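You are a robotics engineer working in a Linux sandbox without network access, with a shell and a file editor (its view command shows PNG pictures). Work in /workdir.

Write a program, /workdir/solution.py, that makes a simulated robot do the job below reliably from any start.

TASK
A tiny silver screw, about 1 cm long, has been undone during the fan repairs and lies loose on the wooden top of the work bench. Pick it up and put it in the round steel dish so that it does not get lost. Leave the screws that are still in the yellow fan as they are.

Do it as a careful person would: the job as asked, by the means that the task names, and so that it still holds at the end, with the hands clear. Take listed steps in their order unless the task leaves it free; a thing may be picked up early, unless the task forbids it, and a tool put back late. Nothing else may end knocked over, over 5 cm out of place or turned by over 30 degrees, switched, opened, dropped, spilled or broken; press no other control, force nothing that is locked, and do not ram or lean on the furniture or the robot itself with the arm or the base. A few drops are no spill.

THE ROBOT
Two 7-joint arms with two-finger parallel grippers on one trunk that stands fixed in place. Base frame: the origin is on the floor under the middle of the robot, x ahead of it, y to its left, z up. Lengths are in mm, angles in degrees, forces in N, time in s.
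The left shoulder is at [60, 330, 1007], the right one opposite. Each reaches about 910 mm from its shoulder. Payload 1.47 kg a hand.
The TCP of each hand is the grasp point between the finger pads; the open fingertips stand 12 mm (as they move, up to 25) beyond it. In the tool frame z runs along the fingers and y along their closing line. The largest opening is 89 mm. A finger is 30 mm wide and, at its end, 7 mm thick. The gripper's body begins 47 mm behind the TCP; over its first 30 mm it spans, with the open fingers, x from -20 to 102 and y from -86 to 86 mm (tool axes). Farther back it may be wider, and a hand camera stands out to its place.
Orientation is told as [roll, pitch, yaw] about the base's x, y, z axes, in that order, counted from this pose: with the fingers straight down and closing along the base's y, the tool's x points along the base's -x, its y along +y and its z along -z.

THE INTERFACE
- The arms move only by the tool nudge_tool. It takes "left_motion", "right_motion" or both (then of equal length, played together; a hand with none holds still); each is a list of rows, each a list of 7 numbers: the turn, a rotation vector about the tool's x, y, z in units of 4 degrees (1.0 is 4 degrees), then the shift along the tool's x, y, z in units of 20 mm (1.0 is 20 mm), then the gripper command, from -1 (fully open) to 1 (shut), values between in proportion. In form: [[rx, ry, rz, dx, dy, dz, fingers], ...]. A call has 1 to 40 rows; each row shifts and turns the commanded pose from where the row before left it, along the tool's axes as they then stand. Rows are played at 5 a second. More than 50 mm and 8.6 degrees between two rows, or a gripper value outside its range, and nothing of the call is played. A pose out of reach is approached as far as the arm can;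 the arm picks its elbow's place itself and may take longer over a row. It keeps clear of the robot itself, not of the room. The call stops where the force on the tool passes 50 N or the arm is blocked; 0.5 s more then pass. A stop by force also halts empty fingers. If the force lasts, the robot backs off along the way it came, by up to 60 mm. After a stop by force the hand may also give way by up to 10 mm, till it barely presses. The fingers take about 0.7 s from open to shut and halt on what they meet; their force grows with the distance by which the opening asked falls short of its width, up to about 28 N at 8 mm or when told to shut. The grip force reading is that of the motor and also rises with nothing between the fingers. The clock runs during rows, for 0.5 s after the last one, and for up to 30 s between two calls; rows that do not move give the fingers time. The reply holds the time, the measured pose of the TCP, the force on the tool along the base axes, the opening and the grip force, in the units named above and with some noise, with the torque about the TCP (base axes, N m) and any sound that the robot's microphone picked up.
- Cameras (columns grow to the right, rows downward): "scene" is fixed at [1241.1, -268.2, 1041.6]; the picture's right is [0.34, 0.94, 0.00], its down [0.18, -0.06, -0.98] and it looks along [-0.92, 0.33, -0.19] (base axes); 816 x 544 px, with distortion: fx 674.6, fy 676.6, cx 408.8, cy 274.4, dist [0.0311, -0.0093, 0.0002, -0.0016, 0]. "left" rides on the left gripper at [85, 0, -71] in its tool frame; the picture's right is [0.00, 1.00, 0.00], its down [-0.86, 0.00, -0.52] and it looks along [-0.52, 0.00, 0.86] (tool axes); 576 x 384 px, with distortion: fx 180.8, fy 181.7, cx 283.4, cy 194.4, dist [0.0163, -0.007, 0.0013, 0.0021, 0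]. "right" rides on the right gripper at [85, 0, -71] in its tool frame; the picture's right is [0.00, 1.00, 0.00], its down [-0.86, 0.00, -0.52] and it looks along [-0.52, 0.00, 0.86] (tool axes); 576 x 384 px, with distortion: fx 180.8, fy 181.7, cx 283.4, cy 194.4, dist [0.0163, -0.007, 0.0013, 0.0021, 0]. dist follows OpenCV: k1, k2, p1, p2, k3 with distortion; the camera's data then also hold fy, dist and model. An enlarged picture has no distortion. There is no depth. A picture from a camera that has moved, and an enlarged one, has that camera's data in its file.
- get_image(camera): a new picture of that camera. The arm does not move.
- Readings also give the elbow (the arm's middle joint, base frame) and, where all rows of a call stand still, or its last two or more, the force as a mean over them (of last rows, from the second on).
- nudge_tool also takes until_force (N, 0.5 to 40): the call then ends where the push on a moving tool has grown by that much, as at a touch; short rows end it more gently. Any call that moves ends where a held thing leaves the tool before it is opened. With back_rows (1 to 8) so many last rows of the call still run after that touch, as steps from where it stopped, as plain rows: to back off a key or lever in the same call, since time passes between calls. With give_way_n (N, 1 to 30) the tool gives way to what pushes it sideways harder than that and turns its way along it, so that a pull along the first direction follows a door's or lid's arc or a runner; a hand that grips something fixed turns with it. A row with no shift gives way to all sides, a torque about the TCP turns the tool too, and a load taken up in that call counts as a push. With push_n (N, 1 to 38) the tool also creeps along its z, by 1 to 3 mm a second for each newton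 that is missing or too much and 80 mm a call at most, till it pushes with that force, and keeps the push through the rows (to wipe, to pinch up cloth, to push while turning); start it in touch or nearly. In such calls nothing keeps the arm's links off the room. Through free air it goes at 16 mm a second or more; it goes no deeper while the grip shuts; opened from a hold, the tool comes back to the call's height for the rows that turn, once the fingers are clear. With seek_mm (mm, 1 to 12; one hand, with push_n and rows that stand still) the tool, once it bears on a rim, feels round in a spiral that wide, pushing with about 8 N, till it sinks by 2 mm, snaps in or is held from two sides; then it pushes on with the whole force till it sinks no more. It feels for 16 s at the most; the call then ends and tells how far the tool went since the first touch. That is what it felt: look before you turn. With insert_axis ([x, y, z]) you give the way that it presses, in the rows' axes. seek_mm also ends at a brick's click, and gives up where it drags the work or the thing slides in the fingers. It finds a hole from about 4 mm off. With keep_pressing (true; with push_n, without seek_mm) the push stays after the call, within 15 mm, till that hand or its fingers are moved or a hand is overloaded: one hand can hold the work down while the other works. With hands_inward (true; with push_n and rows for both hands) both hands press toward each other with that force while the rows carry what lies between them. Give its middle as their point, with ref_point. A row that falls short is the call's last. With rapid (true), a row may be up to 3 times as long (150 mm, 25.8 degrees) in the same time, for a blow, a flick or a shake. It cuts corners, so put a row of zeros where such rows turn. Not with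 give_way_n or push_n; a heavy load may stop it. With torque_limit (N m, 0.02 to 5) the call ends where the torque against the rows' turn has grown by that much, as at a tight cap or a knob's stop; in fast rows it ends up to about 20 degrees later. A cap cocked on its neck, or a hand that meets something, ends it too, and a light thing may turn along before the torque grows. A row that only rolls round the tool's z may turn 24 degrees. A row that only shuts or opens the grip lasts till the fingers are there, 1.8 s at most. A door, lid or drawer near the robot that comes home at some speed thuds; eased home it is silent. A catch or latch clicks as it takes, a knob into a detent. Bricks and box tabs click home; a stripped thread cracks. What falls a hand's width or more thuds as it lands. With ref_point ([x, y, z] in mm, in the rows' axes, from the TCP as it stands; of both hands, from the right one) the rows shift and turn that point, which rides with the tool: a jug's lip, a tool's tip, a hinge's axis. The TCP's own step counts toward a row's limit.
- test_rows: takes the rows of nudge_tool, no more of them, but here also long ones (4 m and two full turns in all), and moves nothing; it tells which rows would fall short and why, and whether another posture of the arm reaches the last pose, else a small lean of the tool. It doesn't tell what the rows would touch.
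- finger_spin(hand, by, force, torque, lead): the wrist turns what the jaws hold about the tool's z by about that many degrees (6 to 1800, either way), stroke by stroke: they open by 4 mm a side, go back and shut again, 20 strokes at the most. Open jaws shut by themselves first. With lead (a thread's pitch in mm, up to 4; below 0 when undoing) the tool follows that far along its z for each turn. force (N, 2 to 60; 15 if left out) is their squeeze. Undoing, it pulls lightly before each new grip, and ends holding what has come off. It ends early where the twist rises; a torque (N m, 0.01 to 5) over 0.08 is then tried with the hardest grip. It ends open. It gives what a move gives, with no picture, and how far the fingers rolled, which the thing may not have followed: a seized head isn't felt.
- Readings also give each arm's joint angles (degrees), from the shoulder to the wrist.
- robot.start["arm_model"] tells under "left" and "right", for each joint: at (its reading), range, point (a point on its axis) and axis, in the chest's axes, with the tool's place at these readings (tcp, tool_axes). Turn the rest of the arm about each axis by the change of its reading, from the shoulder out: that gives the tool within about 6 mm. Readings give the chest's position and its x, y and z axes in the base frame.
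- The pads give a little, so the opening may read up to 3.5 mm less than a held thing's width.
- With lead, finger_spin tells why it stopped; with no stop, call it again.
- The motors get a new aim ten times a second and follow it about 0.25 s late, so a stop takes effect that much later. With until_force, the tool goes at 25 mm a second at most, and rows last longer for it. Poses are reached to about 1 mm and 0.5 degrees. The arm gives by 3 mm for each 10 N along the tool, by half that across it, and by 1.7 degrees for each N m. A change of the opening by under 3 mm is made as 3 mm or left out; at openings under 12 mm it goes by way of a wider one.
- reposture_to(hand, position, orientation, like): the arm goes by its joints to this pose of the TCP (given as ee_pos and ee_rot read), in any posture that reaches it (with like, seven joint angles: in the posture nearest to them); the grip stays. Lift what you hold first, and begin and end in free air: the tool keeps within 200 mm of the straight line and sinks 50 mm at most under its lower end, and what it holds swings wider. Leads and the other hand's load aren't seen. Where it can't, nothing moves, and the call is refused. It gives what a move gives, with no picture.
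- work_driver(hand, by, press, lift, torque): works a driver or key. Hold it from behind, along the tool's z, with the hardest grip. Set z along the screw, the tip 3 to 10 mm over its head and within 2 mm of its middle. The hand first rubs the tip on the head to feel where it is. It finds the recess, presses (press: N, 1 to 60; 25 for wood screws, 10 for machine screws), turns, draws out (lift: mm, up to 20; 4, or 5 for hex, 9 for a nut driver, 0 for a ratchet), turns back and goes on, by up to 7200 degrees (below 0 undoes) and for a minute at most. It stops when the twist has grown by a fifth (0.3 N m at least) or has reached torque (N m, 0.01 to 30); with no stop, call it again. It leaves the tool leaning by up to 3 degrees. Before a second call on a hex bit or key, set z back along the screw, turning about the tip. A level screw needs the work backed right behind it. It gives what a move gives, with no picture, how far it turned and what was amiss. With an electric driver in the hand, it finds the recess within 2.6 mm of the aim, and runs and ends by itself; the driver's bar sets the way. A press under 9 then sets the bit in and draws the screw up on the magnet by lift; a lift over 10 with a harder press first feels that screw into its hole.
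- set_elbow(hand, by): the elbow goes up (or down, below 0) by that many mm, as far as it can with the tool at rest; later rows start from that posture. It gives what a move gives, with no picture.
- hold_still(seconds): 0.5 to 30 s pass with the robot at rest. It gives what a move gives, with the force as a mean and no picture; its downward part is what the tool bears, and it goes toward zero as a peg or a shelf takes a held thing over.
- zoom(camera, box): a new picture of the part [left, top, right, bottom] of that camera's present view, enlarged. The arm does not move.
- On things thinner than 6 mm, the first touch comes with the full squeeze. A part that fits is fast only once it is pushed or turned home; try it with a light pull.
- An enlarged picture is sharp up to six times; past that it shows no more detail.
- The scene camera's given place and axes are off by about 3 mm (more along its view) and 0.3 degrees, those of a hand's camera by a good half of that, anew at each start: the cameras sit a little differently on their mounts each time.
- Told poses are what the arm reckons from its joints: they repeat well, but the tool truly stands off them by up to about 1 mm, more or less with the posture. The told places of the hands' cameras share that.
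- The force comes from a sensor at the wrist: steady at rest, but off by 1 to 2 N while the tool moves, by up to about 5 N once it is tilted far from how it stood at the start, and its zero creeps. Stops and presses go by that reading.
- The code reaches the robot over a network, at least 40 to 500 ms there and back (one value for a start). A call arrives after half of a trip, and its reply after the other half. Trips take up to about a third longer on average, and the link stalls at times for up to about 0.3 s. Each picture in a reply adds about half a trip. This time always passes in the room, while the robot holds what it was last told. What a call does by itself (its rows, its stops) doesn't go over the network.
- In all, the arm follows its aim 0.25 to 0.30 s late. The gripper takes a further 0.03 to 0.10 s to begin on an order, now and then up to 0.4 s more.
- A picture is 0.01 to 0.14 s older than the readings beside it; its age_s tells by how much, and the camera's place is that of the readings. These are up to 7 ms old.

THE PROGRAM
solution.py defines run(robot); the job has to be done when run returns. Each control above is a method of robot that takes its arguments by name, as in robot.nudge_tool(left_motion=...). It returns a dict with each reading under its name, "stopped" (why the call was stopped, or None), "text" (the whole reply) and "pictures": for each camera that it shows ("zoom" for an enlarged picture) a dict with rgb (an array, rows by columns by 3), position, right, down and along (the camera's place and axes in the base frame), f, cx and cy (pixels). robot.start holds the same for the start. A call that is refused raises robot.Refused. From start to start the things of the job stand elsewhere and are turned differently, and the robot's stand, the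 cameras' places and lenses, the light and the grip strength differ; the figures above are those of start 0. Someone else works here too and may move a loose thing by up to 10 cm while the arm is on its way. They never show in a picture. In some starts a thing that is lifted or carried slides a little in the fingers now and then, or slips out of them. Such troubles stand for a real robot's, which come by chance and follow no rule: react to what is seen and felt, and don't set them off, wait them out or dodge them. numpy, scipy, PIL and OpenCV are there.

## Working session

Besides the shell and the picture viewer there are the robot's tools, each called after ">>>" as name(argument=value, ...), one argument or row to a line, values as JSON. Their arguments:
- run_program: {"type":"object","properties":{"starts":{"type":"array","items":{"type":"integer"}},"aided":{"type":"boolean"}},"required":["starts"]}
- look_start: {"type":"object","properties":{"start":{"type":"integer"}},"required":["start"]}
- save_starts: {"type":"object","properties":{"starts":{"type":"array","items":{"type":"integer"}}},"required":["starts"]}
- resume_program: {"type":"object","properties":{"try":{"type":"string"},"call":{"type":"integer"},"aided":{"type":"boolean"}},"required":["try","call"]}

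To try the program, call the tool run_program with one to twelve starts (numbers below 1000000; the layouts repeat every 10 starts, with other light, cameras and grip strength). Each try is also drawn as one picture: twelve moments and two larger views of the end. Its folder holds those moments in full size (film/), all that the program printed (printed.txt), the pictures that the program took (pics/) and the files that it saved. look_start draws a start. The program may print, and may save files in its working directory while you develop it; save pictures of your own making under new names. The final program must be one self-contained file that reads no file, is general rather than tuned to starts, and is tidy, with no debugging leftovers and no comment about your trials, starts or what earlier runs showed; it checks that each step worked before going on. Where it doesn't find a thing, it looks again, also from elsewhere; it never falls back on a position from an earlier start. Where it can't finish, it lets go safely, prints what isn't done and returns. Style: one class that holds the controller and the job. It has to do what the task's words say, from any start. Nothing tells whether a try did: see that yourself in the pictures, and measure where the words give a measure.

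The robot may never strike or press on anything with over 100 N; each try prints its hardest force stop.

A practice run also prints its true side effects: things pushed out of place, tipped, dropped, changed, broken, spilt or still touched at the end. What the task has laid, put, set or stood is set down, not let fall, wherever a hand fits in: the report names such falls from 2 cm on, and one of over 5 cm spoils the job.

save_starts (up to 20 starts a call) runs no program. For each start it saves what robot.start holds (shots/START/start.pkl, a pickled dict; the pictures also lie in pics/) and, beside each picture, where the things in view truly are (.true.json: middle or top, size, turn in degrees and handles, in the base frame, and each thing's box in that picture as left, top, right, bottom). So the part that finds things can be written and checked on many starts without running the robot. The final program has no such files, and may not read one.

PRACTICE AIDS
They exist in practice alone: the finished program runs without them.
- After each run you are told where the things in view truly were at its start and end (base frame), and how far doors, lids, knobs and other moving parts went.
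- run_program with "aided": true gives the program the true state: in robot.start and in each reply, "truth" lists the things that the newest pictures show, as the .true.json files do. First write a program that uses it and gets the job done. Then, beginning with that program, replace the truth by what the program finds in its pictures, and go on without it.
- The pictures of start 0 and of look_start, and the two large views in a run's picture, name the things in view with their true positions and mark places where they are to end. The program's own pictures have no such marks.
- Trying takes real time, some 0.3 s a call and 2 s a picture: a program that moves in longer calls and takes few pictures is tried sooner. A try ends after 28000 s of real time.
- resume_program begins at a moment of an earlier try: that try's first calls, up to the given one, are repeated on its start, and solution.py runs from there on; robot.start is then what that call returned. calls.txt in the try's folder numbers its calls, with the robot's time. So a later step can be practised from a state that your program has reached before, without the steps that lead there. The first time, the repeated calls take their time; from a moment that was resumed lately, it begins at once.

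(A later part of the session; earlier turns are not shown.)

```bash
cd /workdir; wc -l dev/sol.py; sed -n 1,420p dev/sol.py
```

```text
895 dev/sol.py
"""Pick the loose screw up from the bench and set it down in the steel dish.

Lengths are in mm and angles in degrees, in the base frame unless said otherwise.
A hand's place is a stance [x, y, z, swing, lean]: the spot between the pads where the
screw's head belongs, the height of the lowest fingertip corner, the hand's yaw counted from
its bearing from the shoulder, and how far the fingers slant away from the hand camera.
"""
from collections import namedtuple
from itertools import islice

import cv2
import numpy as np
from scipy import ndimage
from scipy.spatial.transform import Rotation

SIDE = {"left": 1, "right": -1}
# The last joint cannot pass swing 0, so each hand works between two limits.
SWINGS, HOME_SWING = np.arange(25, 336, 10), {"left": 35, "right": 325}
LEANS = np.arange(-45, 21, 5)
ELBOW_UP = [20, 0, 0, 110, 0, 70, -145]
FINGERS_DOWN = np.diag([-1.0, 1.0, -1.0])
ARM_LENGTH, WRIST_BACK, WRIST_ASIDE = 648.9, 246.7, 76.0
TIP, PAD, FINGER = 25.0, 15.0, 7.4
FULL_OPENING, GRASP_OPENING, RELEASE_OPENING = 89.0, 26.0, 18.0
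ATTEMPTS, DISH_PLAY = 24, 27.0

# Heights over the bench.
SCREW_MIDDLE, DISH_FLOOR, DISH_RIM = 5.0, 7.0, 22.0
NEAR, CARRY, HOVER, CHECK, SEARCH, SURVEY, PARK = 20.0, 34.0, 70.0, 110.0, 150.0, 200.0, 260.0

# The screw's head and shank as rings: (distance above the head's middle, radius).
SCREW_PARTS = [[(1, 3.35), (-1, 3.35)], [(-1, 1.35), (-9, 1.35), (-11.3, 0.3)]]
# The screw rests on its point, on its head or on its side; head and tips are the heights of
# its head and of the fingertips that take it. On its side, they have to brush the bench.
Posture = namedtuple("Posture", "yaw tilt head tips")
POSTURES = [Posture(None, 0, 9.5, 1), Posture(None, 180, 1, 2), *(Posture(yaw, 76, 3.4, -1) for yaw in range(0, 360, 15))]

CELL, MAP_CORNER, MAP_SHAPE = 5.0, np.array([350.0, -700.0]), (150, 280, 50)
PATCH_OFFSETS = np.dstack(np.meshgrid(*[np.arange(-66, 67) / 3] * 2))

# Boxes round the nearly shut hand and its camera's line of sight, in the tool frame:
# x from, x to, half width, z from, z to.
HAND_BOXES = [(-15, 15, 20, 15, 25), (-15, 15, 27, -20, 15), (-15, 15, 45, -45, -20),
              (-22, 22, 65, -80, -45), (-52, 40, 52, -180, -80), (70, 108, 16, -100, -65),
              (15, 22, 3, -5, 4), (22, 40, 3, -30, -18)]
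HAND_POINTS = np.array([(x, y, z) for x0, x1, half, z0, z1 in HAND_BOXES
                        for x in np.linspace(x0, x1, 3) for y in np.linspace(-half, half, 5) for z in (z0, z1)])


class ScrewJob:
    def __init__(self, robot):
        self.robot = robot
        self.reading = robot.start
        self.shoulder = {hand: np.add(robot.start["chest position"], robot.start["arm_model"][hand]["point"][0])
                         for hand in SIDE}
        self.opening = {hand: FULL_OPENING for hand in SIDE}
        self.camera_shift = {hand: np.zeros(3) for hand in SIDE}
        self.camera_contrast = {hand: 0.25 for hand in SIDE}
        self.hand = None
        self.bench = None
        self.bench_felt = False
        self.overviews = []
        self.solid = None
        self.bare_votes = None
        self.on_bench = None
        self.room = None
        self.dish = None
        self.dish_radius = None
        self.dish_moved = np.zeros(2)
        self.dish_shifts = 0
        self.last_spot = None
        self.letdowns = []
        self.misses = []

    # ------------------------------------------------------------------ the job

    def run(self):
        try:
            problem = self.work()
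        except self.robot.Refused as refusal:
            problem = f"the robot refused a call ({refusal})"
        try:
            self.clear_away()
        except self.robot.Refused as refusal:
            print(f"The hand could not be cleared away ({refusal}).")
        print(f"Not done, the screw is not known to be in the dish: {problem}." if problem
              else "The screw is in the dish.")

    def work(self):
        """Do the job; return what stood in the way, or None."""
        if not self.take_bearings():
            return "the bench top was not found"
        spot = self.best_sighting(self.survey())
        for _ in range(ATTEMPTS):
            if spot is None:
                spot = self.search(self.nearby_viewpoints())
            if spot is None and self.screw_in_dish():
                return None
            if spot is None:
                spot = self.search(self.wide_viewpoints())
            if self.dish is None and not self.search_dish():
                return "the dish was not found"
            if spot is None:
                if self.screw_in_dish():
                    return None
                # It may have rolled under the dish's rim, on any side.
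                if not self.shift_dish(self.last_spot, 100, 120 * self.dish_shifts):
                    return "the screw was not found"
                continue
            self.last_spot = spot
            if self.pick(spot) and self.deliver() and self.screw_in_dish():
                return None
            if self.holding() and not self.put_back():
                return "the screw could not be set down"
            spot = None
        return "the screw could not be picked up and carried over"

    def take_bearings(self):
        """Measure and map the bench, find the dish, and leave both hands looking over the bench."""
        first = [self.tagged(camera, picture) for camera, picture in self.robot.start["pictures"].items()]
        if not self.measure_bench(first, np.arange(600, 920, 3.0)):
            first = [self.picture(camera) for camera in ("scene", *SIDE)]
            if not self.measure_bench(first, np.arange(450, 950, 3.0)):
                return False
        for hand, side in SIDE.items():
            tcp, axes = self.poses(hand, [510, side * 175, self.bench + SURVEY, HOME_SWING[hand], 20])
            angles = Rotation.from_matrix(axes[0] @ FINGERS_DOWN).as_euler("xyz", degrees=True)
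            self.reading = self.robot.reposture_to(hand=hand, position=tcp[0].tolist(),
                                                   orientation=angles.tolist(), like=ELBOW_UP)
            self.set_jaws(hand, 0)
        second = [self.picture(camera) for camera in ("scene", *SIDE)]
        self.measure_bench(first + second[1:], self.bench + np.arange(-12, 13.0))
        self.find_dish(second)
        self.overviews = first + second
        self.map_afresh()
        return True

    def feel_bench(self, screw):
        """Learn the bench's exact height by a light touch on bare wood, clear of the screw."""
        spots = [spot for spot in self.spots_round(screw) if np.linalg.norm((spot - screw)[:2]) > 80]
        for stance in islice(self.bare_stances(spots), 3):
            if self.travel(self.hand, stance + [0, 0, CARRY, 0, 0], HOVER):
                height = self.touch_down(self.hand, stance, 0)
                if height is not None and height < 20:
                    self.bench, self.bench_felt = self.bench + height, True
                    self.map_afresh()
                    return

    def pick(self, spot):
        """Take the screw between the pads; True once it is held."""
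        if not self.take_hand(spot):
            return self.note_letdown(spot)
        hand = self.hand
        self.set_jaws(hand, GRASP_OPENING)
        stance = self.choose(hand, spot)[0]
        if not self.bench_felt:
            self.feel_bench(spot)
        for _ in range(4):
            if not self.travel(hand, self.raised(hand, stance, HOVER), HOVER):
                return self.note_letdown(spot)
            self.look_about(hand)
            self.align_camera(hand)
            picture = self.zoom_at(hand, spot, 3)
            specks = [point for _, point in self.silver_specks(picture)]
            nearest = min(specks, key=lambda point: np.linalg.norm(point - spot), default=spot)
            head, posture, fit = self.fit_screw([picture], nearest)
            # A head that mirrors the wood shows no silver, but on bare wood its outline will do.
            if not specks and (fit < 0.3 or self.room[self.cell(head)] < 15):
                return self.note_letdown(spot)
            spot = self.last_spot = head
            before, stance = stance, self.choose(hand, spot, posture.yaw)[0]
            if stance is None:
                return self.note_letdown(spot)
            if np.abs(stance - before).max() < 9:
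                break
        else:
            stance[3:] = before[3:]
        if self.crowding(hand, self.approach(hand, stance)).max() > 0 and self.shift_dish(spot, 25):
            return False
        if self.grasp(hand, stance, [picture]):
            self.letdowns, self.misses = [], []
            return True
        self.misses.append({"spot": spot, "hand": hand, "swing": stance[3]})
        return False

    def grasp(self, hand, stance, pictures):
        """Come down round the screw, feel for the bench, centre the pads on its head and shut them."""
        if not self.follow(hand, [self.raised(hand, stance, HOVER), self.raised(hand, stance, NEAR)], 15):
            return False
        if not self.aim(hand, stance, pictures) or not self.follow(hand, [self.raised(hand, stance, NEAR - 4)], 8):
            return False
        height = self.touch_down(hand, stance, 0)
        if height is None or abs(height) > 7:
            return False
        self.bench += height
        stance[2] = self.bench + 1
        posture = self.follow(hand, [stance], 4) and self.aim(hand, stance, pictures)
        if not posture:
            return False
        self.follow(hand, [stance, np.array([*stance[:2], self.bench + posture.tips, *stance[3:]])], 3)
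        self.set_jaws(hand, 0, steps=6)
        if not self.holding():
            self.set_jaws(hand, GRASP_OPENING)
        return self.holding()

    def aim(self, hand, stance, pictures):
        """Set the stance on the screw's head, by one more picture; its posture, or None if it has gone."""
        spot = np.append(stance[:2], self.bench + SCREW_MIDDLE)
        pictures.append(self.zoom_at(hand, spot, 4))
        head, posture, fit = self.fit_screw(pictures, spot)
        # A long step sideways would bring a finger against the screw.
        if fit < 0.17 or abs((head - spot) @ self.pose(hand)[1][:, 1]) > 5:
            return None
        stance[:2] = head[:2]
        return posture

    def deliver(self):
        """Carry the screw low to the dish and let go of it on the dish's floor."""
        hand = self.hand
        if self.choose(hand, self.dish, into_dish=True)[0] is None:
            self.pass_over()
            return False
        if not self.enter_dish(hand) or not self.holding():
            if not self.holding():
                self.last_spot = self.stance(hand)[:3]
            return False
        self.last_spot = self.stance(hand)[:3]
        self.set_jaws(hand, RELEASE_OPENING)
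        return True

    def enter_dish(self, hand):
        """Bring the fingertips onto the middle of the dish's floor, wherever the dish now stands."""
        loaded = self.holding()
        for _ in range(5):
            stance = self.choose(hand, self.dish, into_dish=True)[0]
            if stance is None:
                return False
            over = stance + [0, 0, CARRY, 0, 0]
            arrived = self.travel(hand, over, CARRY, 20)
            if self.holding() != loaded:
                return False
            if not self.look_for_dish(hand):
                return False
            if not arrived or np.linalg.norm(self.dish - stance[:2]) > 7:
                continue
            height = self.touch_down(hand, stance, DISH_FLOOR)
            if self.holding() != loaded:
                return False
            if height is not None and height < DISH_RIM - 4:
                self.follow(hand, [stance + [0, 0, height + 1, 0, 0]], 4)
                if self.look_for_dish(hand) and np.linalg.norm(self.dish - stance[:2]) < 18:
                    return True
        return False

    def screw_in_dish(self):
        """Look down into the dish for a small thing with edges in every direction."""
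        if self.last_spot is None or self.dish is None:
            return False
        for _ in range(2):
            hand, aim = self.use_for_dish(), self.dish
            if hand is None:
                return False
            self.travel(hand, self.raised(hand, self.choose(hand, aim, into_dish=True)[0], CHECK), CHECK, 15)
            if self.look_for_dish(hand) and np.linalg.norm(self.dish - aim) < 20:
                break
        else:
            return False
        picture = self.zoom_at(hand, np.append(self.dish, self.bench + DISH_FLOOR), 3)
        span = np.arange(-50, 50.1, 0.5)
        points = self.grid(self.dish[0] + span, self.dish[1] + span, self.bench + DISH_FLOOR)
        light, seen = self.sample(picture, self.log_colour(picture["rgb"]).mean(2), points)
        dx, dy = np.gradient(cv2.GaussianBlur(light, (0, 0), 1), 0.5)
        xx, yy, xy = (cv2.GaussianBlur(product, (0, 0), 5) for product in (dx * dx, dy * dy, dx * dy))
        cornerness = np.sqrt(np.maximum((xx + yy) / 2 - np.hypot((xx - yy) / 2, xy), 0))
        radius = np.hypot(*np.meshgrid(span, span)) / self.dish_radius
        plain = ndimage.binary_erosion(seen, iterations=12) & (radius < 0.72)
        return bool((cornerness > np.interp(radius, [0.4, 0.55], [0.04, 0.06]))[plain].any())

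    def shift_dish(self, spot, within, turn=0):
        """Slide the dish from inside, away from a spot near its rim but never far from its own place."""
        if spot is None or np.linalg.norm(spot[:2] - self.dish) > self.dish_radius + within or self.dish_shifts >= 4:
            return False
        x, y = self.dish - self.dish_moved - spot[:2]
        angle = np.arctan2(y, x) + np.radians(turn)
        move = DISH_PLAY * np.array([np.cos(angle), np.sin(angle)]) - self.dish_moved
        length = np.linalg.norm(move)
        if length < 10 or not self.use_for_dish():
            return False
        hand, way = self.hand, move / length
        self.dish_shifts += 1
        self.set_jaws(hand, 0)
        if self.enter_dish(hand):
            start, stance, (tcp, axes) = self.dish, self.stance(hand) + [0, 0, 2, 0, 0], self.pose(hand)
            tips = tcp + np.array([(x, y, TIP) for x in (-PAD, PAD) for y in (-FINGER, FINGER)]) @ axes.T
            free = 0.76 * self.dish_radius - ((tips[:, :2] - self.dish) @ way).max()
            self.follow(hand, [stance, stance + [*(way * (free + length)), 0, 0, 0]], 4, until_force=6)
            self.follow(hand, [self.stance(hand) - [*(way * free), 0, 0, 0]], 8)
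            seen = self.look_for_dish(hand)
            self.dish_moved += self.dish - start if seen else move
        return True

    def pass_over(self):
        """Set the screw down on bare wood that both hands reach."""
        spots = [np.array([x, y, self.bench]) for x in range(560, 741, 30) for y in range(-90, 91, 30)]
        self.set_down(sorted(spots, key=lambda spot: abs(spot[1]) + abs(spot[0] - 620) / 2))

    def put_back(self):
        """Set a held screw down on bare wood near where it was taken."""
        return self.set_down(self.spots_round(self.last_spot))

    def set_down(self, spots):
        """Set the held screw down on the first of these spots that is free; True once the hand is empty."""
        hand = self.hand
        for stance in islice(self.bare_stances(spots), 4):
            if self.travel(hand, stance + [0, 0, CARRY, 0, 0], CARRY, 20) and self.touch_down(hand, stance, 0) is not None:
                self.set_jaws(hand, RELEASE_OPENING)
            if not self.holding():
                self.last_spot = self.stance(hand)[:3]
                return True
        return False

    def clear_away(self):
        """End with the working hand empty and well over the bench."""
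        hand = self.hand
        if hand is None:
            return
        if self.holding() and not self.put_back():
            self.touch_down(hand, self.stance(hand), 0)
            self.set_jaws(hand, RELEASE_OPENING)
        self.follow(hand, [self.raised(hand, self.stance(hand), SEARCH)], 15)

    # ------------------------------------------------------------------ searching

    def survey(self):
        return [sighting for camera in ("scene", *SIDE) for sighting in self.scan(camera)]

    def search(self, viewpoints):
        """Look from one viewpoint after the other until the screw is seen."""
        for hand, stance in viewpoints:
            self.use(hand)
            self.travel(hand, stance, CHECK)
            self.look_about(hand)
            spot = self.best_sighting(self.scan(hand))
            if spot is not None:
                return spot
        return self.best_sighting(self.scan("scene"))

    def search_dish(self):
        for hand, stance in self.wide_viewpoints():
            self.use(hand)
            self.travel(hand, stance, CHECK)
            self.look_about(hand)
            if self.dish is not None:
                return True
        return False

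    def nearby_viewpoints(self):
        if self.hand is None or self.last_spot is None:
            return
        hand, spot = self.hand, self.last_spot
        for offset in ([0, 0, 0], [0, 110, 0], [0, -110, 0]):
            stance = self.choose(hand, spot + offset, into_dish=True)[0]
            if stance is not None:
                yield hand, self.raised(hand, stance, SEARCH)

    def wide_viewpoints(self):
        for x, y in ((510, 175), (640, 330), (620, 0), (500, -40)):
            for hand, side in SIDE.items():
                yield hand, np.array([x, side * y, self.bench + SURVEY, HOME_SWING[hand], 20.0])

    def scan(self, camera):
        """Sightings from enlarged pictures of all parts of the view that show the bench."""
        overview = self.tagged(camera, self.robot.start["pictures"]["scene"]) if camera == "scene" else self.picture(camera)
        rows, columns = overview["rgb"].shape[:2]
        points = self.map_points(0)
        seen = self.sample(overview, overview["rgb"], points)[1] & self.on_bench
        u, v = self.project(overview, points[seen])
        sightings = []
        for top in np.linspace(0, 0.62, 3) * rows:
            for left in np.linspace(0, 0.62, 3) * columns:
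                right, bottom = left + 0.38 * columns, top + 0.38 * rows
                inside = (u > left) & (u < right) & (v > top) & (v < bottom)
                if inside.sum() > 20:
                    sightings += self.silver_specks(self.zoom(camera, [left, top, right, bottom]))
        return sightings

    def best_sighting(self, sightings):
        """The likeliest place; it counts for less with each failure there, and not at all after four letdowns."""
        def merit(sighting):
            score, spot = sighting
            letdowns = sum(np.linalg.norm((place - spot)[:2]) < 20 for place in self.letdowns)
            return score * 0.7 ** letdowns * 0.85 ** len(self.misses_near(spot)) * (letdowns < 4)
        return max(filter(merit, sightings), key=merit, default=(0, None))[1]

    def misses_near(self, spot):
        return [miss for miss in self.misses if np.linalg.norm(miss["spot"][:2] - spot[:2]) < 20]

    def note_letdown(self, spot):
        """Remember a place that was out of reach or showed no screw from close by."""
        self.letdowns.append(spot)
        return False

    def look_about(self, hand):
        """Bring the dish's place and the map up to date from the hand's present view."""
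        picture = self.picture(hand)
        self.find_dish([picture], self.dish)
        self.map_bench([picture])

    def look_for_dish(self, hand):
        return (self.find_dish([self.picture(hand)], self.dish)
                or self.find_dish([self.picture(camera) for camera in ("scene", *SIDE)]))

    # ------------------------------------------------------------------ planning

    @staticmethod
    def spots_round(middle):
        spots = [middle + [x, y, 0] for x in range(-180, 181, 30) for y in range(-180, 181, 30)]
        return sorted(spots, key=lambda spot: np.linalg.norm(spot - middle))

    def bare_stances(self, spots):
```

```bash
cd /workdir; sed -n 420,900p dev/sol.py
```

```text
    def bare_stances(self, spots):
        """The working hand's stances on those spots that are bare wood, well away from edges and things."""
        inland = ndimage.binary_erosion(self.on_bench, iterations=14)
        for spot in spots:
            cell = self.cell(np.append(spot[:2], self.bench))
            if inland[cell[:2]] and self.room[cell] > 40 and np.linalg.norm(spot[:2] - self.dish) > self.dish_radius + 50:
                stance = self.choose(self.hand, spot)[0]
                if stance is not None:
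                    yield stance

    def take_hand(self, spot):
        """Go on with the hand that gets at both the screw and the dish more easily."""
        costs = {hand: self.choose(hand, spot)[1] + min(self.choose(hand, self.dish, into_dish=True)[1], 20)
                 + 0.5 * (hand != self.hand) for hand in SIDE}
        hand = min(costs, key=costs.get)
        if np.isfinite(costs[hand]):
            self.use(hand)
        return np.isfinite(costs[hand])

    def use_for_dish(self):
        """Go on with a hand that reaches the dish, the present one if it does; None if there is none."""
        for hand in filter(None, (self.hand, *SIDE)):
            if self.choose(hand, self.dish, into_dish=True)[0] is not None:
                self.use(hand)
                return hand
        return None

    def use(self, hand):
        """Make this the working hand, with the other one out of its way."""
        if hand != self.hand:
            other = "left" if hand == "right" else "right"
            self.travel(other, np.array([400, SIDE[other] * 480, self.bench + PARK, HOME_SWING[other], 0.0]), CHECK)
            self.hand = hand

    def choose(self, hand, spot, axis=None, into_dish=False):
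        """The best stance on the bench at a spot and its cost; None where the arm does not reach."""
        stances = np.array([[spot[0], spot[1], self.bench, swing, lean] for swing in SWINGS for lean in LEANS])
        swing, lean = stances[:, 3], stances[:, 4]
        cost = np.abs(lean) / 10 + np.abs(swing - self.stance(hand)[3]) / 120
        for step in self.approach(hand, stances):
            cost += np.where(self.slack(hand, step) > 14, 0, np.inf)
            crowding = self.crowding(hand, step, not into_dish)
            cost += np.sqrt(crowding) + 2 * (crowding > 0)
        if axis is not None:
            skew = (self.bearing(hand, stances) + swing - axis + 90) % 180 - 90
            cost += np.minimum((skew / 25) ** 2, 3)
        for miss in self.misses_near(spot):
            if miss["hand"] == hand:
                cost += 1.5 * np.exp(-((swing - miss["swing"]) / 45) ** 2)
        return (stances[cost.argmin()] if np.isfinite(cost.min()) else None), cost.min()

    def approach(self, hand, stances):
        return np.array([self.raised(hand, stances, height) for height in (0, NEAR, 2 * NEAR, HOVER)])

    def raised(self, hand, stances, height):
        """Stances drawn back along the fingers, or moved on along them, to a height over the bench."""
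        moved = np.array(stances, float)
        yaw = np.radians(self.bearing(hand, moved) + moved[..., 3])
        back = (self.bench + height - moved[..., 2]) * np.tan(np.radians(moved[..., 4]))
        moved[..., 0] -= back * np.cos(yaw)
        moved[..., 1] -= back * np.sin(yaw)
        moved[..., 2] = self.bench + height
        return moved

    def bearing(self, hand, stances):
        return np.degrees(np.arctan2(stances[..., 1] - self.shoulder[hand][1], stances[..., 0] - self.shoulder[hand][0]))

    @staticmethod
    def tip_offset(yaw, lean):
        """From the TCP to a stance's point; with a lean that lies near the pads' low corner."""
        yaw, slant = np.radians(yaw), np.radians(np.abs(lean))
        inset = np.clip(1.1 / np.maximum(np.tan(slant), 1e-3), 2, PAD)
        ahead = np.sign(lean) * (TIP * np.sin(slant) - PAD * np.cos(slant) + inset)
        return np.stack([ahead * np.cos(yaw), ahead * np.sin(yaw), -TIP * np.cos(slant) - PAD * np.sin(slant)], -1)

    def poses(self, hand, stances):
        stances = np.atleast_2d(np.asarray(stances, float))
        yaw, lean = self.bearing(hand, stances) + stances[:, 3], stances[:, 4]
        axes = Rotation.from_euler("ZY", np.stack([yaw, -lean], -1), degrees=True).as_matrix() @ FINGERS_DOWN
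        return stances[:, :3] - self.tip_offset(yaw, lean), axes

    def slack(self, hand, stances):
        """How much of the arm's length is left over."""
        tcp, axes = self.poses(hand, stances)
        wrist = tcp - WRIST_BACK * axes[..., 2] - self.shoulder[hand]
        along = (wrist * axes[..., 2]).sum(1)
        aside = np.linalg.norm(wrist - along[:, None] * axes[..., 2], axis=1)
        return ARM_LENGTH - np.hypot(along, aside - WRIST_ASIDE)

    def crowding(self, hand, stances, mind_dish=True):
        """Zero where the hand keeps its distance from all things, more the closer it comes."""
        tcp, axes = self.poses(hand, stances)
        points = tcp[:, None] + HAND_POINTS @ axes.transpose(0, 2, 1)
        lack = np.maximum(12 - self.room[self.cell(points)], 0)
        if mind_dish and self.dish is not None:
            beside = np.linalg.norm(points[..., :2] - self.dish, axis=2) - self.dish_radius
            lack += np.maximum(6 - np.maximum(beside, points[..., 2] - self.bench - DISH_RIM), 0)
        return lack.sum(1)

    def between(self, hand, stances, step):
        """The stances of the rows along a chain of stances, after the first."""
        chain = []
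        for a, b in zip(stances, stances[1:]):
            turn = np.abs(b - a)[3:].sum() + np.linalg.norm((b - a)[:2]) / 7
            count = int(np.ceil(max(np.linalg.norm((b - a)[:3]) / step, turn / 7, 0.0) - 0.02))
            chain += list(np.linspace(a, b, count + 1)[1:])
        return np.array(chain or [stances[-1]])

    def travel(self, hand, goal, lowest, step=30):
        """Go to a stance by the lowest way that is free and in reach, if need be drawn in to the shoulder."""
        start, best = self.stance(hand), (np.inf, None)
        for height in np.arange(lowest, max(lowest, SURVEY) + 40, 25):
            ends = [self.raised(hand, end, max(height, end[2] - self.bench)) for end in (start, goal)]
            for pull in (0, 0.1, 0.2, 0.3):
                drawn_in = [end + [*(pull * (self.shoulder[hand] - end[:3])[:2]), 0, 0, 0] for end in ends]
                route = [ends[0], *drawn_in, ends[1], goal]
                chain = self.between(hand, [start, *route], 15)
                cost = (height + 60 * pull + 10 * np.sqrt(self.crowding(hand, chain)).sum()
                        + 100 * np.maximum(8 - self.slack(hand, chain), 0).max())
                if cost < best[0]:
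                    best = (cost, route)
        return self.follow(hand, best[1], step)

    # ------------------------------------------------------------------ the controller

    def pose(self, hand):
        axes = Rotation.from_euler("xyz", self.reading[hand + "_ee_rot"], degrees=True).as_matrix() @ FINGERS_DOWN
        return np.array(self.reading[hand + "_ee_pos"], float), axes

    def stance(self, hand):
        tcp, axes = self.pose(hand)
        yaw, lean = np.degrees(np.arctan2(-axes[0, 1], axes[1, 1])), -np.degrees(np.arcsin(axes[2, 0]))
        point = tcp + self.tip_offset(yaw, lean)
        return np.array([*point, (yaw - self.bearing(hand, point)) % 360, lean])

    def holding(self):
        return bool(self.hand and self.opening[self.hand] == 0 and 0.7 < self.reading[self.hand + "_grip_width"] < 13)

    @staticmethod
    def still_row(opening):
        return [0.0] * 6 + [float(1 - 2 * opening / FULL_OPENING)]

    def set_jaws(self, hand, opening, steps=1):
        openings = [*np.linspace(self.opening[hand], opening, steps + 1)[1:], opening]
        self.opening[hand] = opening
        self.reading = self.robot.nudge_tool(**{hand + "_motion": [self.still_row(width) for width in openings]})

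    def follow(self, hand, stances, step, **options):
        """Move through a chain of stances; True if the hand got to the last one."""
        tcps, frames = self.poses(hand, self.between(hand, [self.stance(hand), *stances], step))
        still = self.still_row(self.opening[hand])
        for first in range(0, len(tcps), 39):
            (tcp, axes), rows = self.pose(hand), []
            for next_tcp, next_axes in zip(tcps[first:first + 39], frames[first:first + 39]):
                turn = Rotation.from_matrix(axes.T @ next_axes).as_rotvec(degrees=True)
                rows.append([*(turn / 4).tolist(), *((next_tcp - tcp) @ axes / 20).tolist(), still[6]])
                tcp, axes = next_tcp, next_axes
            self.reading = self.robot.nudge_tool(**{hand + "_motion": rows + [still]}, **options)
            if self.reading["stopped"] or np.linalg.norm(self.pose(hand)[0] - tcp) > 6:
                return False
        return True

    def touch_down(self, hand, stance, expected):
        """Sink gently until something is felt; its height over the bench, or None."""
        goal = np.array([*stance[:2], self.bench - (9 if self.bench_felt else 20), *stance[3:]])
        loaded = self.holding()
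        for force in (2, 3):
            if self.follow(hand, [goal], 2, until_force=force) or self.holding() != loaded:
                return None
            height = self.stance(hand)[2] - self.bench
            if height < expected + 5:
                break
        return height

    # ------------------------------------------------------------------ pictures

    def tagged(self, camera, picture):
        """A hand's picture gets the tool's pose, and its camera's place is put right."""
        if camera == "scene":
            return picture
        tcp, axes = self.pose(camera)
        return {**picture, "position": picture["position"] + axes @ self.camera_shift[camera],
                "tool": (tcp, axes, self.reading[camera + "_grip_width"])}

    def picture(self, camera):
        return self.tagged(camera, self.robot.get_image(camera=camera)["pictures"][camera])

    def zoom(self, camera, box):
        return self.tagged(camera, self.robot.zoom(camera=camera, box=[int(edge) for edge in box])["pictures"]["zoom"])

    def zoom_at(self, hand, point, times):
        """An enlarged picture round a point; where to cut comes from the camera's mount."""
        lens = self.robot.start["pictures"][hand]
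        axes = Rotation.from_euler("xyz", self.robot.start[hand + "_ee_rot"], degrees=True).as_matrix() @ FINGERS_DOWN
        tcp, now = self.pose(hand)
        middle = np.array(self.project(lens, self.robot.start[hand + "_ee_pos"] + axes @ ((point - tcp) @ now)))
        size = np.array(lens["rgb"].shape[1::-1])
        corner = np.clip(middle - size / times / 2, 0, size - size / times)
        return self.zoom(hand, [*corner, *(corner + size / times)])

    def align_camera(self, hand):
        """Correct the camera's place by the clearest view so far of the dark fingertips' outline."""
        tcp, axes = self.pose(hand)
        edge = np.array([PAD - 1, 0, TIP])
        picture = self.zoom_at(hand, tcp + axes @ edge, 4)
        half = picture.pop("tool")[2] / 2
        way = edge - (picture["position"] - tcp) @ axes
        way /= np.linalg.norm(way)
        y, z = np.meshgrid(np.arange(-150, 151) / 5, TIP + np.arange(-90, 51) / 5, indexing="ij")
        points = np.dstack([np.full_like(y, edge[0]), y, z])
        outside = np.maximum(np.abs(y) - half - FINGER, z - TIP)
        outline = (outside * np.exp(-2 * outside ** 2) * (np.abs(y) > half + 2.5))[35:-35, 60:-40]
        outline = np.where(outline > 0, outline / outline[outline > 0].sum(), -outline / outline[outline < 0].sum())
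        red, shift = self.log_colour(picture["rgb"])[..., 0], self.camera_shift[hand]
        for nearer in np.arange(-12, 13.0):
            light = self.sample(picture, red, tcp + (points - nearer * way) @ axes.T)[0]
            light = np.minimum(light, np.percentile(light, 5) + 0.8)
            contrast = cv2.matchTemplate(light, outline.astype(np.float32), cv2.TM_CCORR)
            if contrast.max() > self.camera_contrast[hand]:
                error = np.array([0, *(np.array(np.unravel_index(contrast.argmax(), contrast.shape)) - [35, 60]) / 5])
                self.camera_shift[hand], self.camera_contrast[hand] = shift + nearer * way - error, contrast.max()

    @staticmethod
    def project(picture, points):
        offset = np.asarray(points, float) - picture["position"]
        depth = np.maximum(offset @ picture["along"], 1e-3)
        x = np.clip(offset @ picture["right"] / depth, -2.5, 2.5)
        y = np.clip(offset @ picture["down"] / depth, -2.5, 2.5)
        k1, k2, p1, p2, k3 = picture.get("dist", np.zeros(5))
        r2 = np.minimum(x * x + y * y, 4)
        gain = 1 + r2 * (k1 + r2 * (k2 + r2 * k3))
        u = x * gain + 2 * p1 * x * y + p2 * (r2 + 2 * x * x)
        v = y * gain + 2 * p2 * x * y + p1 * (r2 + 2 * y * y)
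        return picture["f"] * u + picture["cx"], picture.get("fy", picture["f"]) * v + picture["cy"]

    @staticmethod
    def ray(picture, u, v):
        """The unit direction of a pixel of an enlarged picture, which has no distortion."""
        way = (picture["along"] + picture["right"] * (u - picture["cx"]) / picture["f"]
               + picture["down"] * (v - picture["cy"]) / picture["f"])
        return way / np.linalg.norm(way)

    @staticmethod
    def behind_hand(picture, points):
        """Which points the camera's own gripper hides."""
        tcp, axes, opening = picture["tool"]
        eye = (picture["position"] - tcp) @ axes
        way = (points - tcp) @ axes - eye
        hidden = np.zeros(points.shape[:-1], bool)
        for x in np.linspace(-PAD - 1, PAD + 1, 5):
            part = (x - eye[0]) / np.minimum(way[..., 0], -1e-6)
            y, z = np.abs(eye[1] + part * way[..., 1]), eye[2] + part * way[..., 2]
            within = y < opening / 2 + np.interp(z, [-45, -25, 8, 16], [52, 19, 15, 9.5])
            hidden |= (part < 1) & within & (z < TIP + 2) & ((y > opening / 2 - 2) | (z < -25))
        return hidden

    @classmethod
    def sample(cls, picture, image, points):
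        """The image's values at a 2D array of points, and which of the points are in view."""
        u, v = cls.project(picture, points)
        rows, columns = image.shape[:2]
        seen = (u >= 0) & (u <= columns - 1) & (v >= 0) & (v <= rows - 1)
        seen &= (points - picture["position"]) @ picture["along"] > 20
        if "tool" in picture:
            seen &= ~cls.behind_hand(picture, points)
        return cv2.remap(image, u.astype(np.float32), v.astype(np.float32), cv2.INTER_LINEAR), seen

    @classmethod
    def patch(cls, picture, point):
        """A small upright picture that looks straight at a point, where it has three pixels a millimetre."""
        distance = np.linalg.norm(point - picture["position"])
        along = (point - picture["position"]) / distance
        right = np.cross(along, [0, 0, 1.0]) / np.linalg.norm(along[:2])
        down = np.cross(along, right)
        points = point + PATCH_OFFSETS @ np.array([right, down])
        rgb, seen = cls.sample(picture, cv2.GaussianBlur(picture["rgb"].astype(np.float32), (0, 0), 0.7), points)
        return {"rgb": rgb, "seen": seen, "points": points, "position": picture["position"],
                "right": right, "down": down, "along": along, "f": 3 * distance, "cx": 66, "cy": 66}

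    @staticmethod
    def edges(image, soft):
        """Each pixel's edge direction, with the angle doubled so that light and dark sides count alike."""
        dy, dx = np.gradient(image, axis=(0, 1))
        doubled = np.atleast_3d((dx + 1j * dy) ** 2).sum(2)
        doubled /= np.abs(doubled) + soft ** 2
        return np.dstack([doubled.real, doubled.imag]).astype(np.float32)

    @staticmethod
    def log_colour(rgb, blur=0.8):
        return np.log(cv2.GaussianBlur(rgb.astype(np.float32), (0, 0), blur) + 4)

    @staticmethod
    def is_wood(colour):
        red, yellow = colour[..., 0] - colour[..., 1], colour[..., 1] - colour[..., 2]
        return ((red > 0.07) & (red + yellow > 0.2) & (red + yellow < 1.25) & (yellow < 0.85)
                & (yellow < 2.2 * red + 0.1) & (red < 1.5 * yellow + 0.1))

    @staticmethod
    def grid(xs, ys, z):
        x, y = np.meshgrid(xs, ys, indexing="ij")
        return np.dstack([x, y, np.full_like(x, z)])

    # ------------------------------------------------------------------ finding things

    def measure_bench(self, pictures, heights):
        """Take the height at which the wood's grain agrees best between the pictures."""
        layers = []
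        for picture in pictures:
            colour = self.log_colour(picture["rgb"])
            wood = ndimage.binary_erosion(self.is_wood(colour), np.ones((3, 3)))
            layers.append(np.dstack([colour.mean(2), wood]).astype(np.float32))
        scores = np.zeros(len(heights))
        for index, z in enumerate(heights):
            points = self.grid(np.arange(400, 1000, 3.0), np.arange(-600, 600, 6.0), z)
            grains = []
            for picture, layer in zip(pictures, layers):
                values, seen = self.sample(picture, layer, points)
                wood = (seen & (values[..., 1] > 0.99)).astype(np.float32)
                fine, coarse = (cv2.GaussianBlur(values[..., 0] * wood, (0, 0), blur)
                                / (cv2.GaussianBlur(wood, (0, 0), blur) + 1e-6) for blur in (1, 4))
                grain = np.clip(fine - coarse, -0.05, 0.05) * wood
                for other, other_wood in grains:
                    norm = np.sqrt((grain ** 2 * other_wood).sum() * (other ** 2 * wood).sum() + 1e-9)
                    overlap = min(1.0, np.sqrt((wood * other_wood).sum() / 4000))
                    scores[index] += (grain * other).sum() / norm * overlap
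                grains.append((grain, wood))
        self.bench = float(heights[scores.argmax()])
        return scores.max() > 0.25

    def map_points(self, level):
        xs, ys = (MAP_CORNER[k] + CELL * np.arange(MAP_SHAPE[k]) for k in (0, 1))
        return self.grid(xs, ys, self.bench + 2 + CELL * level)

    def cell(self, points):
        index = np.round((points - np.append(MAP_CORNER, self.bench + 2)) / CELL).astype(int)
        return tuple(np.clip(index[..., k], 0, MAP_SHAPE[k] - 1) for k in range(3))

    def map_afresh(self):
        self.solid, self.bare_votes = np.ones(MAP_SHAPE, bool), np.zeros(MAP_SHAPE[:2], int)
        self.map_bench(self.overviews)

    def map_bench(self, pictures):
        """Carve away the space through which wood is seen; what is left standing may be a thing."""
        for picture in pictures:
            wood = ndimage.binary_erosion(self.is_wood(self.log_colour(picture["rgb"])), np.ones((3, 3)))
            for level in range(MAP_SHAPE[2]):
                values, seen = self.sample(picture, wood.astype(np.float32), self.map_points(level))
                free = seen & (values > 0.99)
                self.solid[..., level] &= ~free
                if level == 0:
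                    self.bare_votes += free
        if self.dish is not None:
            self.solid[np.linalg.norm(self.map_points(0)[..., :2] - self.dish, axis=2) < self.dish_radius + 10] = False
        past_edge = np.cumsum(ndimage.binary_opening(self.bare_votes >= 2, np.ones((7, 7))), axis=0)
        x, y = self.map_points(0)[..., :2].transpose(2, 0, 1)
        self.on_bench = ndimage.binary_dilation(past_edge > 0, iterations=3) & (x < 960) & (np.abs(y) < 560)
        footprints = ndimage.binary_opening(self.solid[..., 0] & (past_edge > 8), np.ones((2, 2)))
        things = np.logical_and.accumulate(self.solid, axis=2) & footprints[..., None]
        self.room = ndimage.distance_transform_edt(~things, sampling=CELL) - CELL

    def find_dish(self, pictures, near=None):
        """Look for a grey disc ringed by wood at the height of the rim."""
        if near is None:
            xs, ys = np.arange(400, 1000, 2.0), np.arange(-600, 600, 2.0)
        else:
            xs, ys = (middle + np.arange(-190, 191, 2.0) for middle in near)
        points = self.grid(xs, ys, self.bench + DISH_RIM)
        grey, wood, views = np.zeros((3, len(xs), len(ys)), np.float32)
        for picture in pictures:
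            colour, seen = self.sample(picture, self.log_colour(picture["rgb"]), points)
            grey += seen & (np.ptp(colour, axis=2) < 0.22) & (colour[..., 1] > 3.5)
            wood += seen & self.is_wood(colour)
            views += seen
        distance = 2 * np.hypot(*np.mgrid[-40:41, -40:41])

        def share(layer, inner, outer):
            ring = np.clip(distance - inner + 1, 0, 2) * np.clip(outer - distance + 1, 0, 2) / 4
            count, total = (cv2.filter2D(a, -1, ring.astype(np.float32), borderType=cv2.BORDER_CONSTANT)
                            for a in (layer, views))
            return count / np.maximum(total, 0.5 * ring.sum())

        best = (0.0, None, None)
        for radius in [self.dish_radius] if self.dish_radius else range(38, 66, 2):
            score = share(grey, -1, radius) * share(grey, radius - 7, radius) * share(wood, radius, radius + 9)
            index = np.unravel_index(score.argmax(), score.shape)
            if score[index] > best[0]:
                best = (score[index], points[index][:2], radius)
        if best[0] > 0.35:
            self.dish, self.dish_radius = best[1:]
        return best[0] > 0.35

    def silver_specks(self, picture):
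        """Sightings (score, place) of screw-like things on the wood in an enlarged picture."""
        eye, (rows, columns) = picture["position"], picture["rgb"].shape[:2]
        scale = picture["f"] * max(-self.ray(picture, columns / 2, rows / 2)[2], 0.35) / (eye[2] - self.bench)
        colour = self.log_colour(picture["rgb"], max(0.8, 0.5 * scale))
        warmth = colour[..., 0] - colour[..., 2]
        around = cv2.morphologyEx(warmth, cv2.MORPH_CLOSE, np.ones((int(20 * scale) | 1,) * 2))
        pale = around - warmth > 0.55 * np.maximum(around, 0.3)
        _, _, stats, centres = cv2.connectedComponentsWithStats(pale.astype(np.uint8))
        sightings = []
        for (_, _, width, height, area), centre in zip(stats[1:], centres[1:]):
            way = self.ray(picture, *centre)
            if way[2] > -0.25:
                continue
            point = eye + way * (self.bench + SCREW_MIDDLE - eye[2]) / way[2]
            pixel, cell = (point - eye) @ picture["along"] / picture["f"], self.cell(point)
            if area * pixel ** 2 > 5 and max(width, height) * pixel < 30 and self.on_bench[cell[:2]]:
                sightings.append((self.likeness(self.patch(picture, point)) * (1 if "tool" in picture else 0.7), point))
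        return [sighting for sighting in sightings if sighting[0] > 0]

    def likeness(self, patch):
        """How much the speck in the middle of a patch looks like a loose silver screw."""
        eye, points, seen = patch["position"], patch["points"], patch["seen"]
        if self.dish is not None:
            at_rim = eye + (points - eye) * (self.bench + DISH_RIM - eye[2]) / (points[..., 2:] - eye[2])
            seen &= np.linalg.norm(at_rim[..., :2] - self.dish, axis=2) > self.dish_radius + 2
        colour, distance = self.log_colour(patch["rgb"], 1.0), np.linalg.norm(PATCH_OFFSETS, axis=2)
        warmth, wood = colour[..., 0] - colour[..., 2], self.is_wood(colour)
        ring = seen & wood & (distance > 9) & (distance < 17)
        if ring.sum() < 1200:
            return 0
        ground = np.median(colour[ring], axis=0)
        pallor = 1 - warmth / np.median(warmth[ring])
        pale = cv2.morphologyEx((seen & (pallor > 0.45)).astype(np.uint8), cv2.MORPH_CLOSE,
                                cv2.getStructuringElement(cv2.MORPH_ELLIPSE, (9, 9)))
        labels = cv2.connectedComponents(pale)[1]
        middle = labels[(distance < 4) & (labels > 0)]
        if not middle.size:
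            return 0
        blob = labels == np.bincount(middle).argmax()
        area, gap = blob.sum() / 9, ndimage.distance_transform_edt(~blob) / 3
        if not 14 < area < 90 or not seen[gap < 0.7].all():
            return 0
        width, length = np.ptp(PATCH_OFFSETS[blob] @ np.linalg.eigh(np.cov(PATCH_OFFSETS[blob].T))[1], axis=0)
        alone = (wood & (np.abs(pallor) < 0.45))[seen & (gap > 2) & (gap < 7)].mean()
        gaudy = (np.ptp(colour, axis=2) > np.ptp(ground) + 0.45)[seen & (gap < 5)].mean()
        silver = np.percentile(pallor[blob], 75)
        shine = np.percentile(colour[blob][:, 1], 80) - ground[1]
        # A faint or thin speck passes only where it is clearly no part of something else.
        plain = alone > 0.95 and width > 3.2 and silver > 0.58 or alone > 0.65 and width > 4.8 and silver > 0.75
        if not (plain and width < 10.5 and 5.5 < length < 14.5 and gaudy < 0.03 and shine > -0.3):
            return 0
        return alone ** 4 * min(silver, 0.85) * min(area, 35) * min(width, 5.5)

    def fit_screw(self, pictures, spot):
        """The head's place and the posture whose outline fits best, and how well the last picture bears them out."""
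        span = np.arange(-14, 14.1, 0.5)
        heads = [self.grid(spot[0] + span, spot[1] + span, self.bench + posture.head) for posture in POSTURES]
        fits = []
        for patch in (self.patch(picture, spot) for picture in pictures):
            edges = self.edges(self.log_colour(patch["rgb"]), 0.05) * patch["seen"][..., None]
            edges = np.pad(edges, ((40, 40), (40, 40), (0, 0)))
            matches = [cv2.matchTemplate(edges, self.outline(patch, posture), cv2.TM_CCORR) for posture in POSTURES]
            fits.append([self.sample(patch, match, points)[0] for match, points in zip(matches, heads)])
        total = np.sum(fits, axis=0)
        best, i, j = np.unravel_index(total.argmax(), total.shape)
        nearby = np.max(fits[-1], axis=0)[max(i - 6, 0):i + 7, max(j - 6, 0):j + 7]
        return heads[best][i, j], POSTURES[best], nearby.max()

    def outline(self, patch, posture):
        """The edges that a screw in this posture would show in a patch, with its head in the middle."""
        turn = Rotation.from_euler("ZY", [posture.yaw or 0, posture.tilt], degrees=True)
        view = np.array([patch["right"], patch["down"], patch["along"]]) @ turn.as_matrix()
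        far_to_near = SCREW_PARTS if view[2, 2] > 0 else SCREW_PARTS[::-1]
        shape = np.zeros((81, 81), np.float32)
        for shade, part in zip((1.0, 1.6), far_to_near):
            rings = np.array([(r * np.cos(a), r * np.sin(a), z) for z, r in part for a in np.linspace(0, 2 * np.pi, 24)])
            corners = np.round((rings @ view[:2].T * 3 + 40) * 16).astype(np.int32)
            cv2.fillConvexPoly(shape, cv2.convexHull(corners), shade, shift=4)
        edges = self.edges(cv2.GaussianBlur(shape, (0, 0), 1), 0.3)
        return edges / (np.linalg.norm(edges, axis=2).sum() ** 0.75 * 180 ** 0.25)


def run(robot):
    ScrewJob(robot).run()
```

```bash
cd /workdir; cat dev/wrap.py; cat dev/ed.py; ls runs | tail -20
```

```text
# ---- dev logging ----
import pickle, time, sys
class Proxy:
    def __init__(s, robot): s._r = robot; s.n = 0
    def __getattr__(s, k):
        v = getattr(s._r, k)
        if k in ('start', 'Refused'): return v
        def call(**a):
            r = v(**a); s.n += 1
            f = max(np.linalg.norm(r.get(h + '_force', 0)) for h in SIDE)
            if f > 12 or (r['stopped'] and ('until_force' not in a or '50' in r['stopped'])):
                print(f"{r['time']:.0f} CALL {s.n} {k} in {sys._getframe(1).f_code.co_name}/{sys._getframe(2).f_code.co_name}/{sys._getframe(3).f_code.co_name} force {f:.0f}", (r['stopped'] or '')[:130])
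            return r
        return call
class Logged(ScrewJob):
    QUIET = ('scan', 'fit')
    def __init__(s, robot):
        super().__init__(Proxy(robot)); s.log = []; s.truth = robot.start.get('truth'); s.tag = ''
    def say(s, *a):
        if a[0] not in s.QUIET: print(f"{s.reading['time']:.0f}", *a)
    def screw(s):
        for x in s.truth or []:
            if 'spare fan' in x['name']: return x
    def keep(s, camera, r, key):
        if len(s.log) == 8: print(sorted(r))
        if r.get('truth') is not None: s.truth = r['truth']
        p = s.tagged(camera, r['pictures'][key]); s.log.append((s.tag, camera + ('z' if key == 'zoom' else ''), dict(p), {'truth': r.get('truth'), 'bench': s.bench, 'dish': s.dish, 'radius': s.dish_radius})); return p
    def picture(s, camera): return s.keep(camera, s.robot.get_image(camera=camera), camera)
    def zoom(s, camera, box): return s.keep(camera, s.robot.zoom(camera=camera, box=[int(e) for e in box]), 'zoom')
    def tagging(s, tag, f, *a):
        old, s.tag = s.tag, tag; r = f(*a); s.tag = old; return r
    def scan(s, camera):
        r = s.tagging('tile', super().scan, camera); s.say('scan', camera, [(x[1][:2].round().tolist(), round(x[0])) for x in r]); return r
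    def pick(s, spot): return s.tagging('close', super().pick, spot)
    def fit_screw(s, pictures, spot):
        r = s.fit = super().fit_screw(pictures, spot); s.say('fit', r[0][:2].round(1).tolist(), r[1][:2], round(float(r[2]), 2)); return r
    def align_camera(s, hand):
        s.tagging('align', super().align_camera, hand); s.say('align', s.camera_shift[hand].round(1), round(float(s.camera_contrast[hand]), 2), 'at', hand, s.stance(hand).round().tolist())
    def touch_down(s, hand, stance, e):
        r = super().touch_down(hand, stance, e); s.say('touch', r and round(r, 1), hand, s.stance(hand).round().tolist()); return r
    def follow(s, hand, stances, step, **o):
        r = super().follow(hand, stances, step, **o)
        if not r and not o: s.say('FOLLOW FAILED', hand, np.round(stances[-1]).tolist(), s.stance(hand).round().tolist(), (s.reading['stopped'] or '')[:90], s.reading[hand + '_joint angles'])
        return r
    def note_letdown(s, spot):
        s.say('LETDOWN line', sys._getframe(1).f_lineno, spot.round().tolist()); return super().note_letdown(spot)
    def grasp(s, hand, stance, p):
        r = super().grasp(hand, stance, p); s.say('grasp', r, s.reading[hand + '_grip_width']); return r
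    def take_bearings(s):
        r = super().take_bearings(); s.say('bench', s.bench, 'dish', s.dish, s.dish_radius); return r
    def screw_in_dish(s):
        r = s.tagging('check', super().screw_in_dish); s.say('in dish', r, s.dish); return r
    def shift_dish(s, *k):
        a = s.dish; r = super().shift_dish(*k); s.say('SHIFT', r, k[1:], a, s.dish, s.dish_moved); return r
JOB = Logged
def run(robot):
    j = JOB(robot)
    try: j.run()
    finally: pickle.dump(j.log, open('log.pkl', 'wb'))
class Ed:
    def __init__(s,f='sol.py'): s.f=f; s.s=open(f).read()
    def rep(s,a,b,n=1):
        assert s.s.count(a)==n,(a,s.s.count(a)); s.s=s.s.replace(a,b)
    def between(s,a,b,new):
        i=s.s.index(a); j=s.s.index(b,i); s.s=s.s[:i]+new+s.s[j:]
    def save(s): open(s.f,'w').write(s.s)
010_start40
010_start42
010_start43
010_start47
010_start48
010_start49
011_start41
011_start46
011_start58
011_start59
011_start74
011_start75
012_start50
012_start51
012_start52
012_start53
012_start56
012_start57
012_start58
012_start68
```

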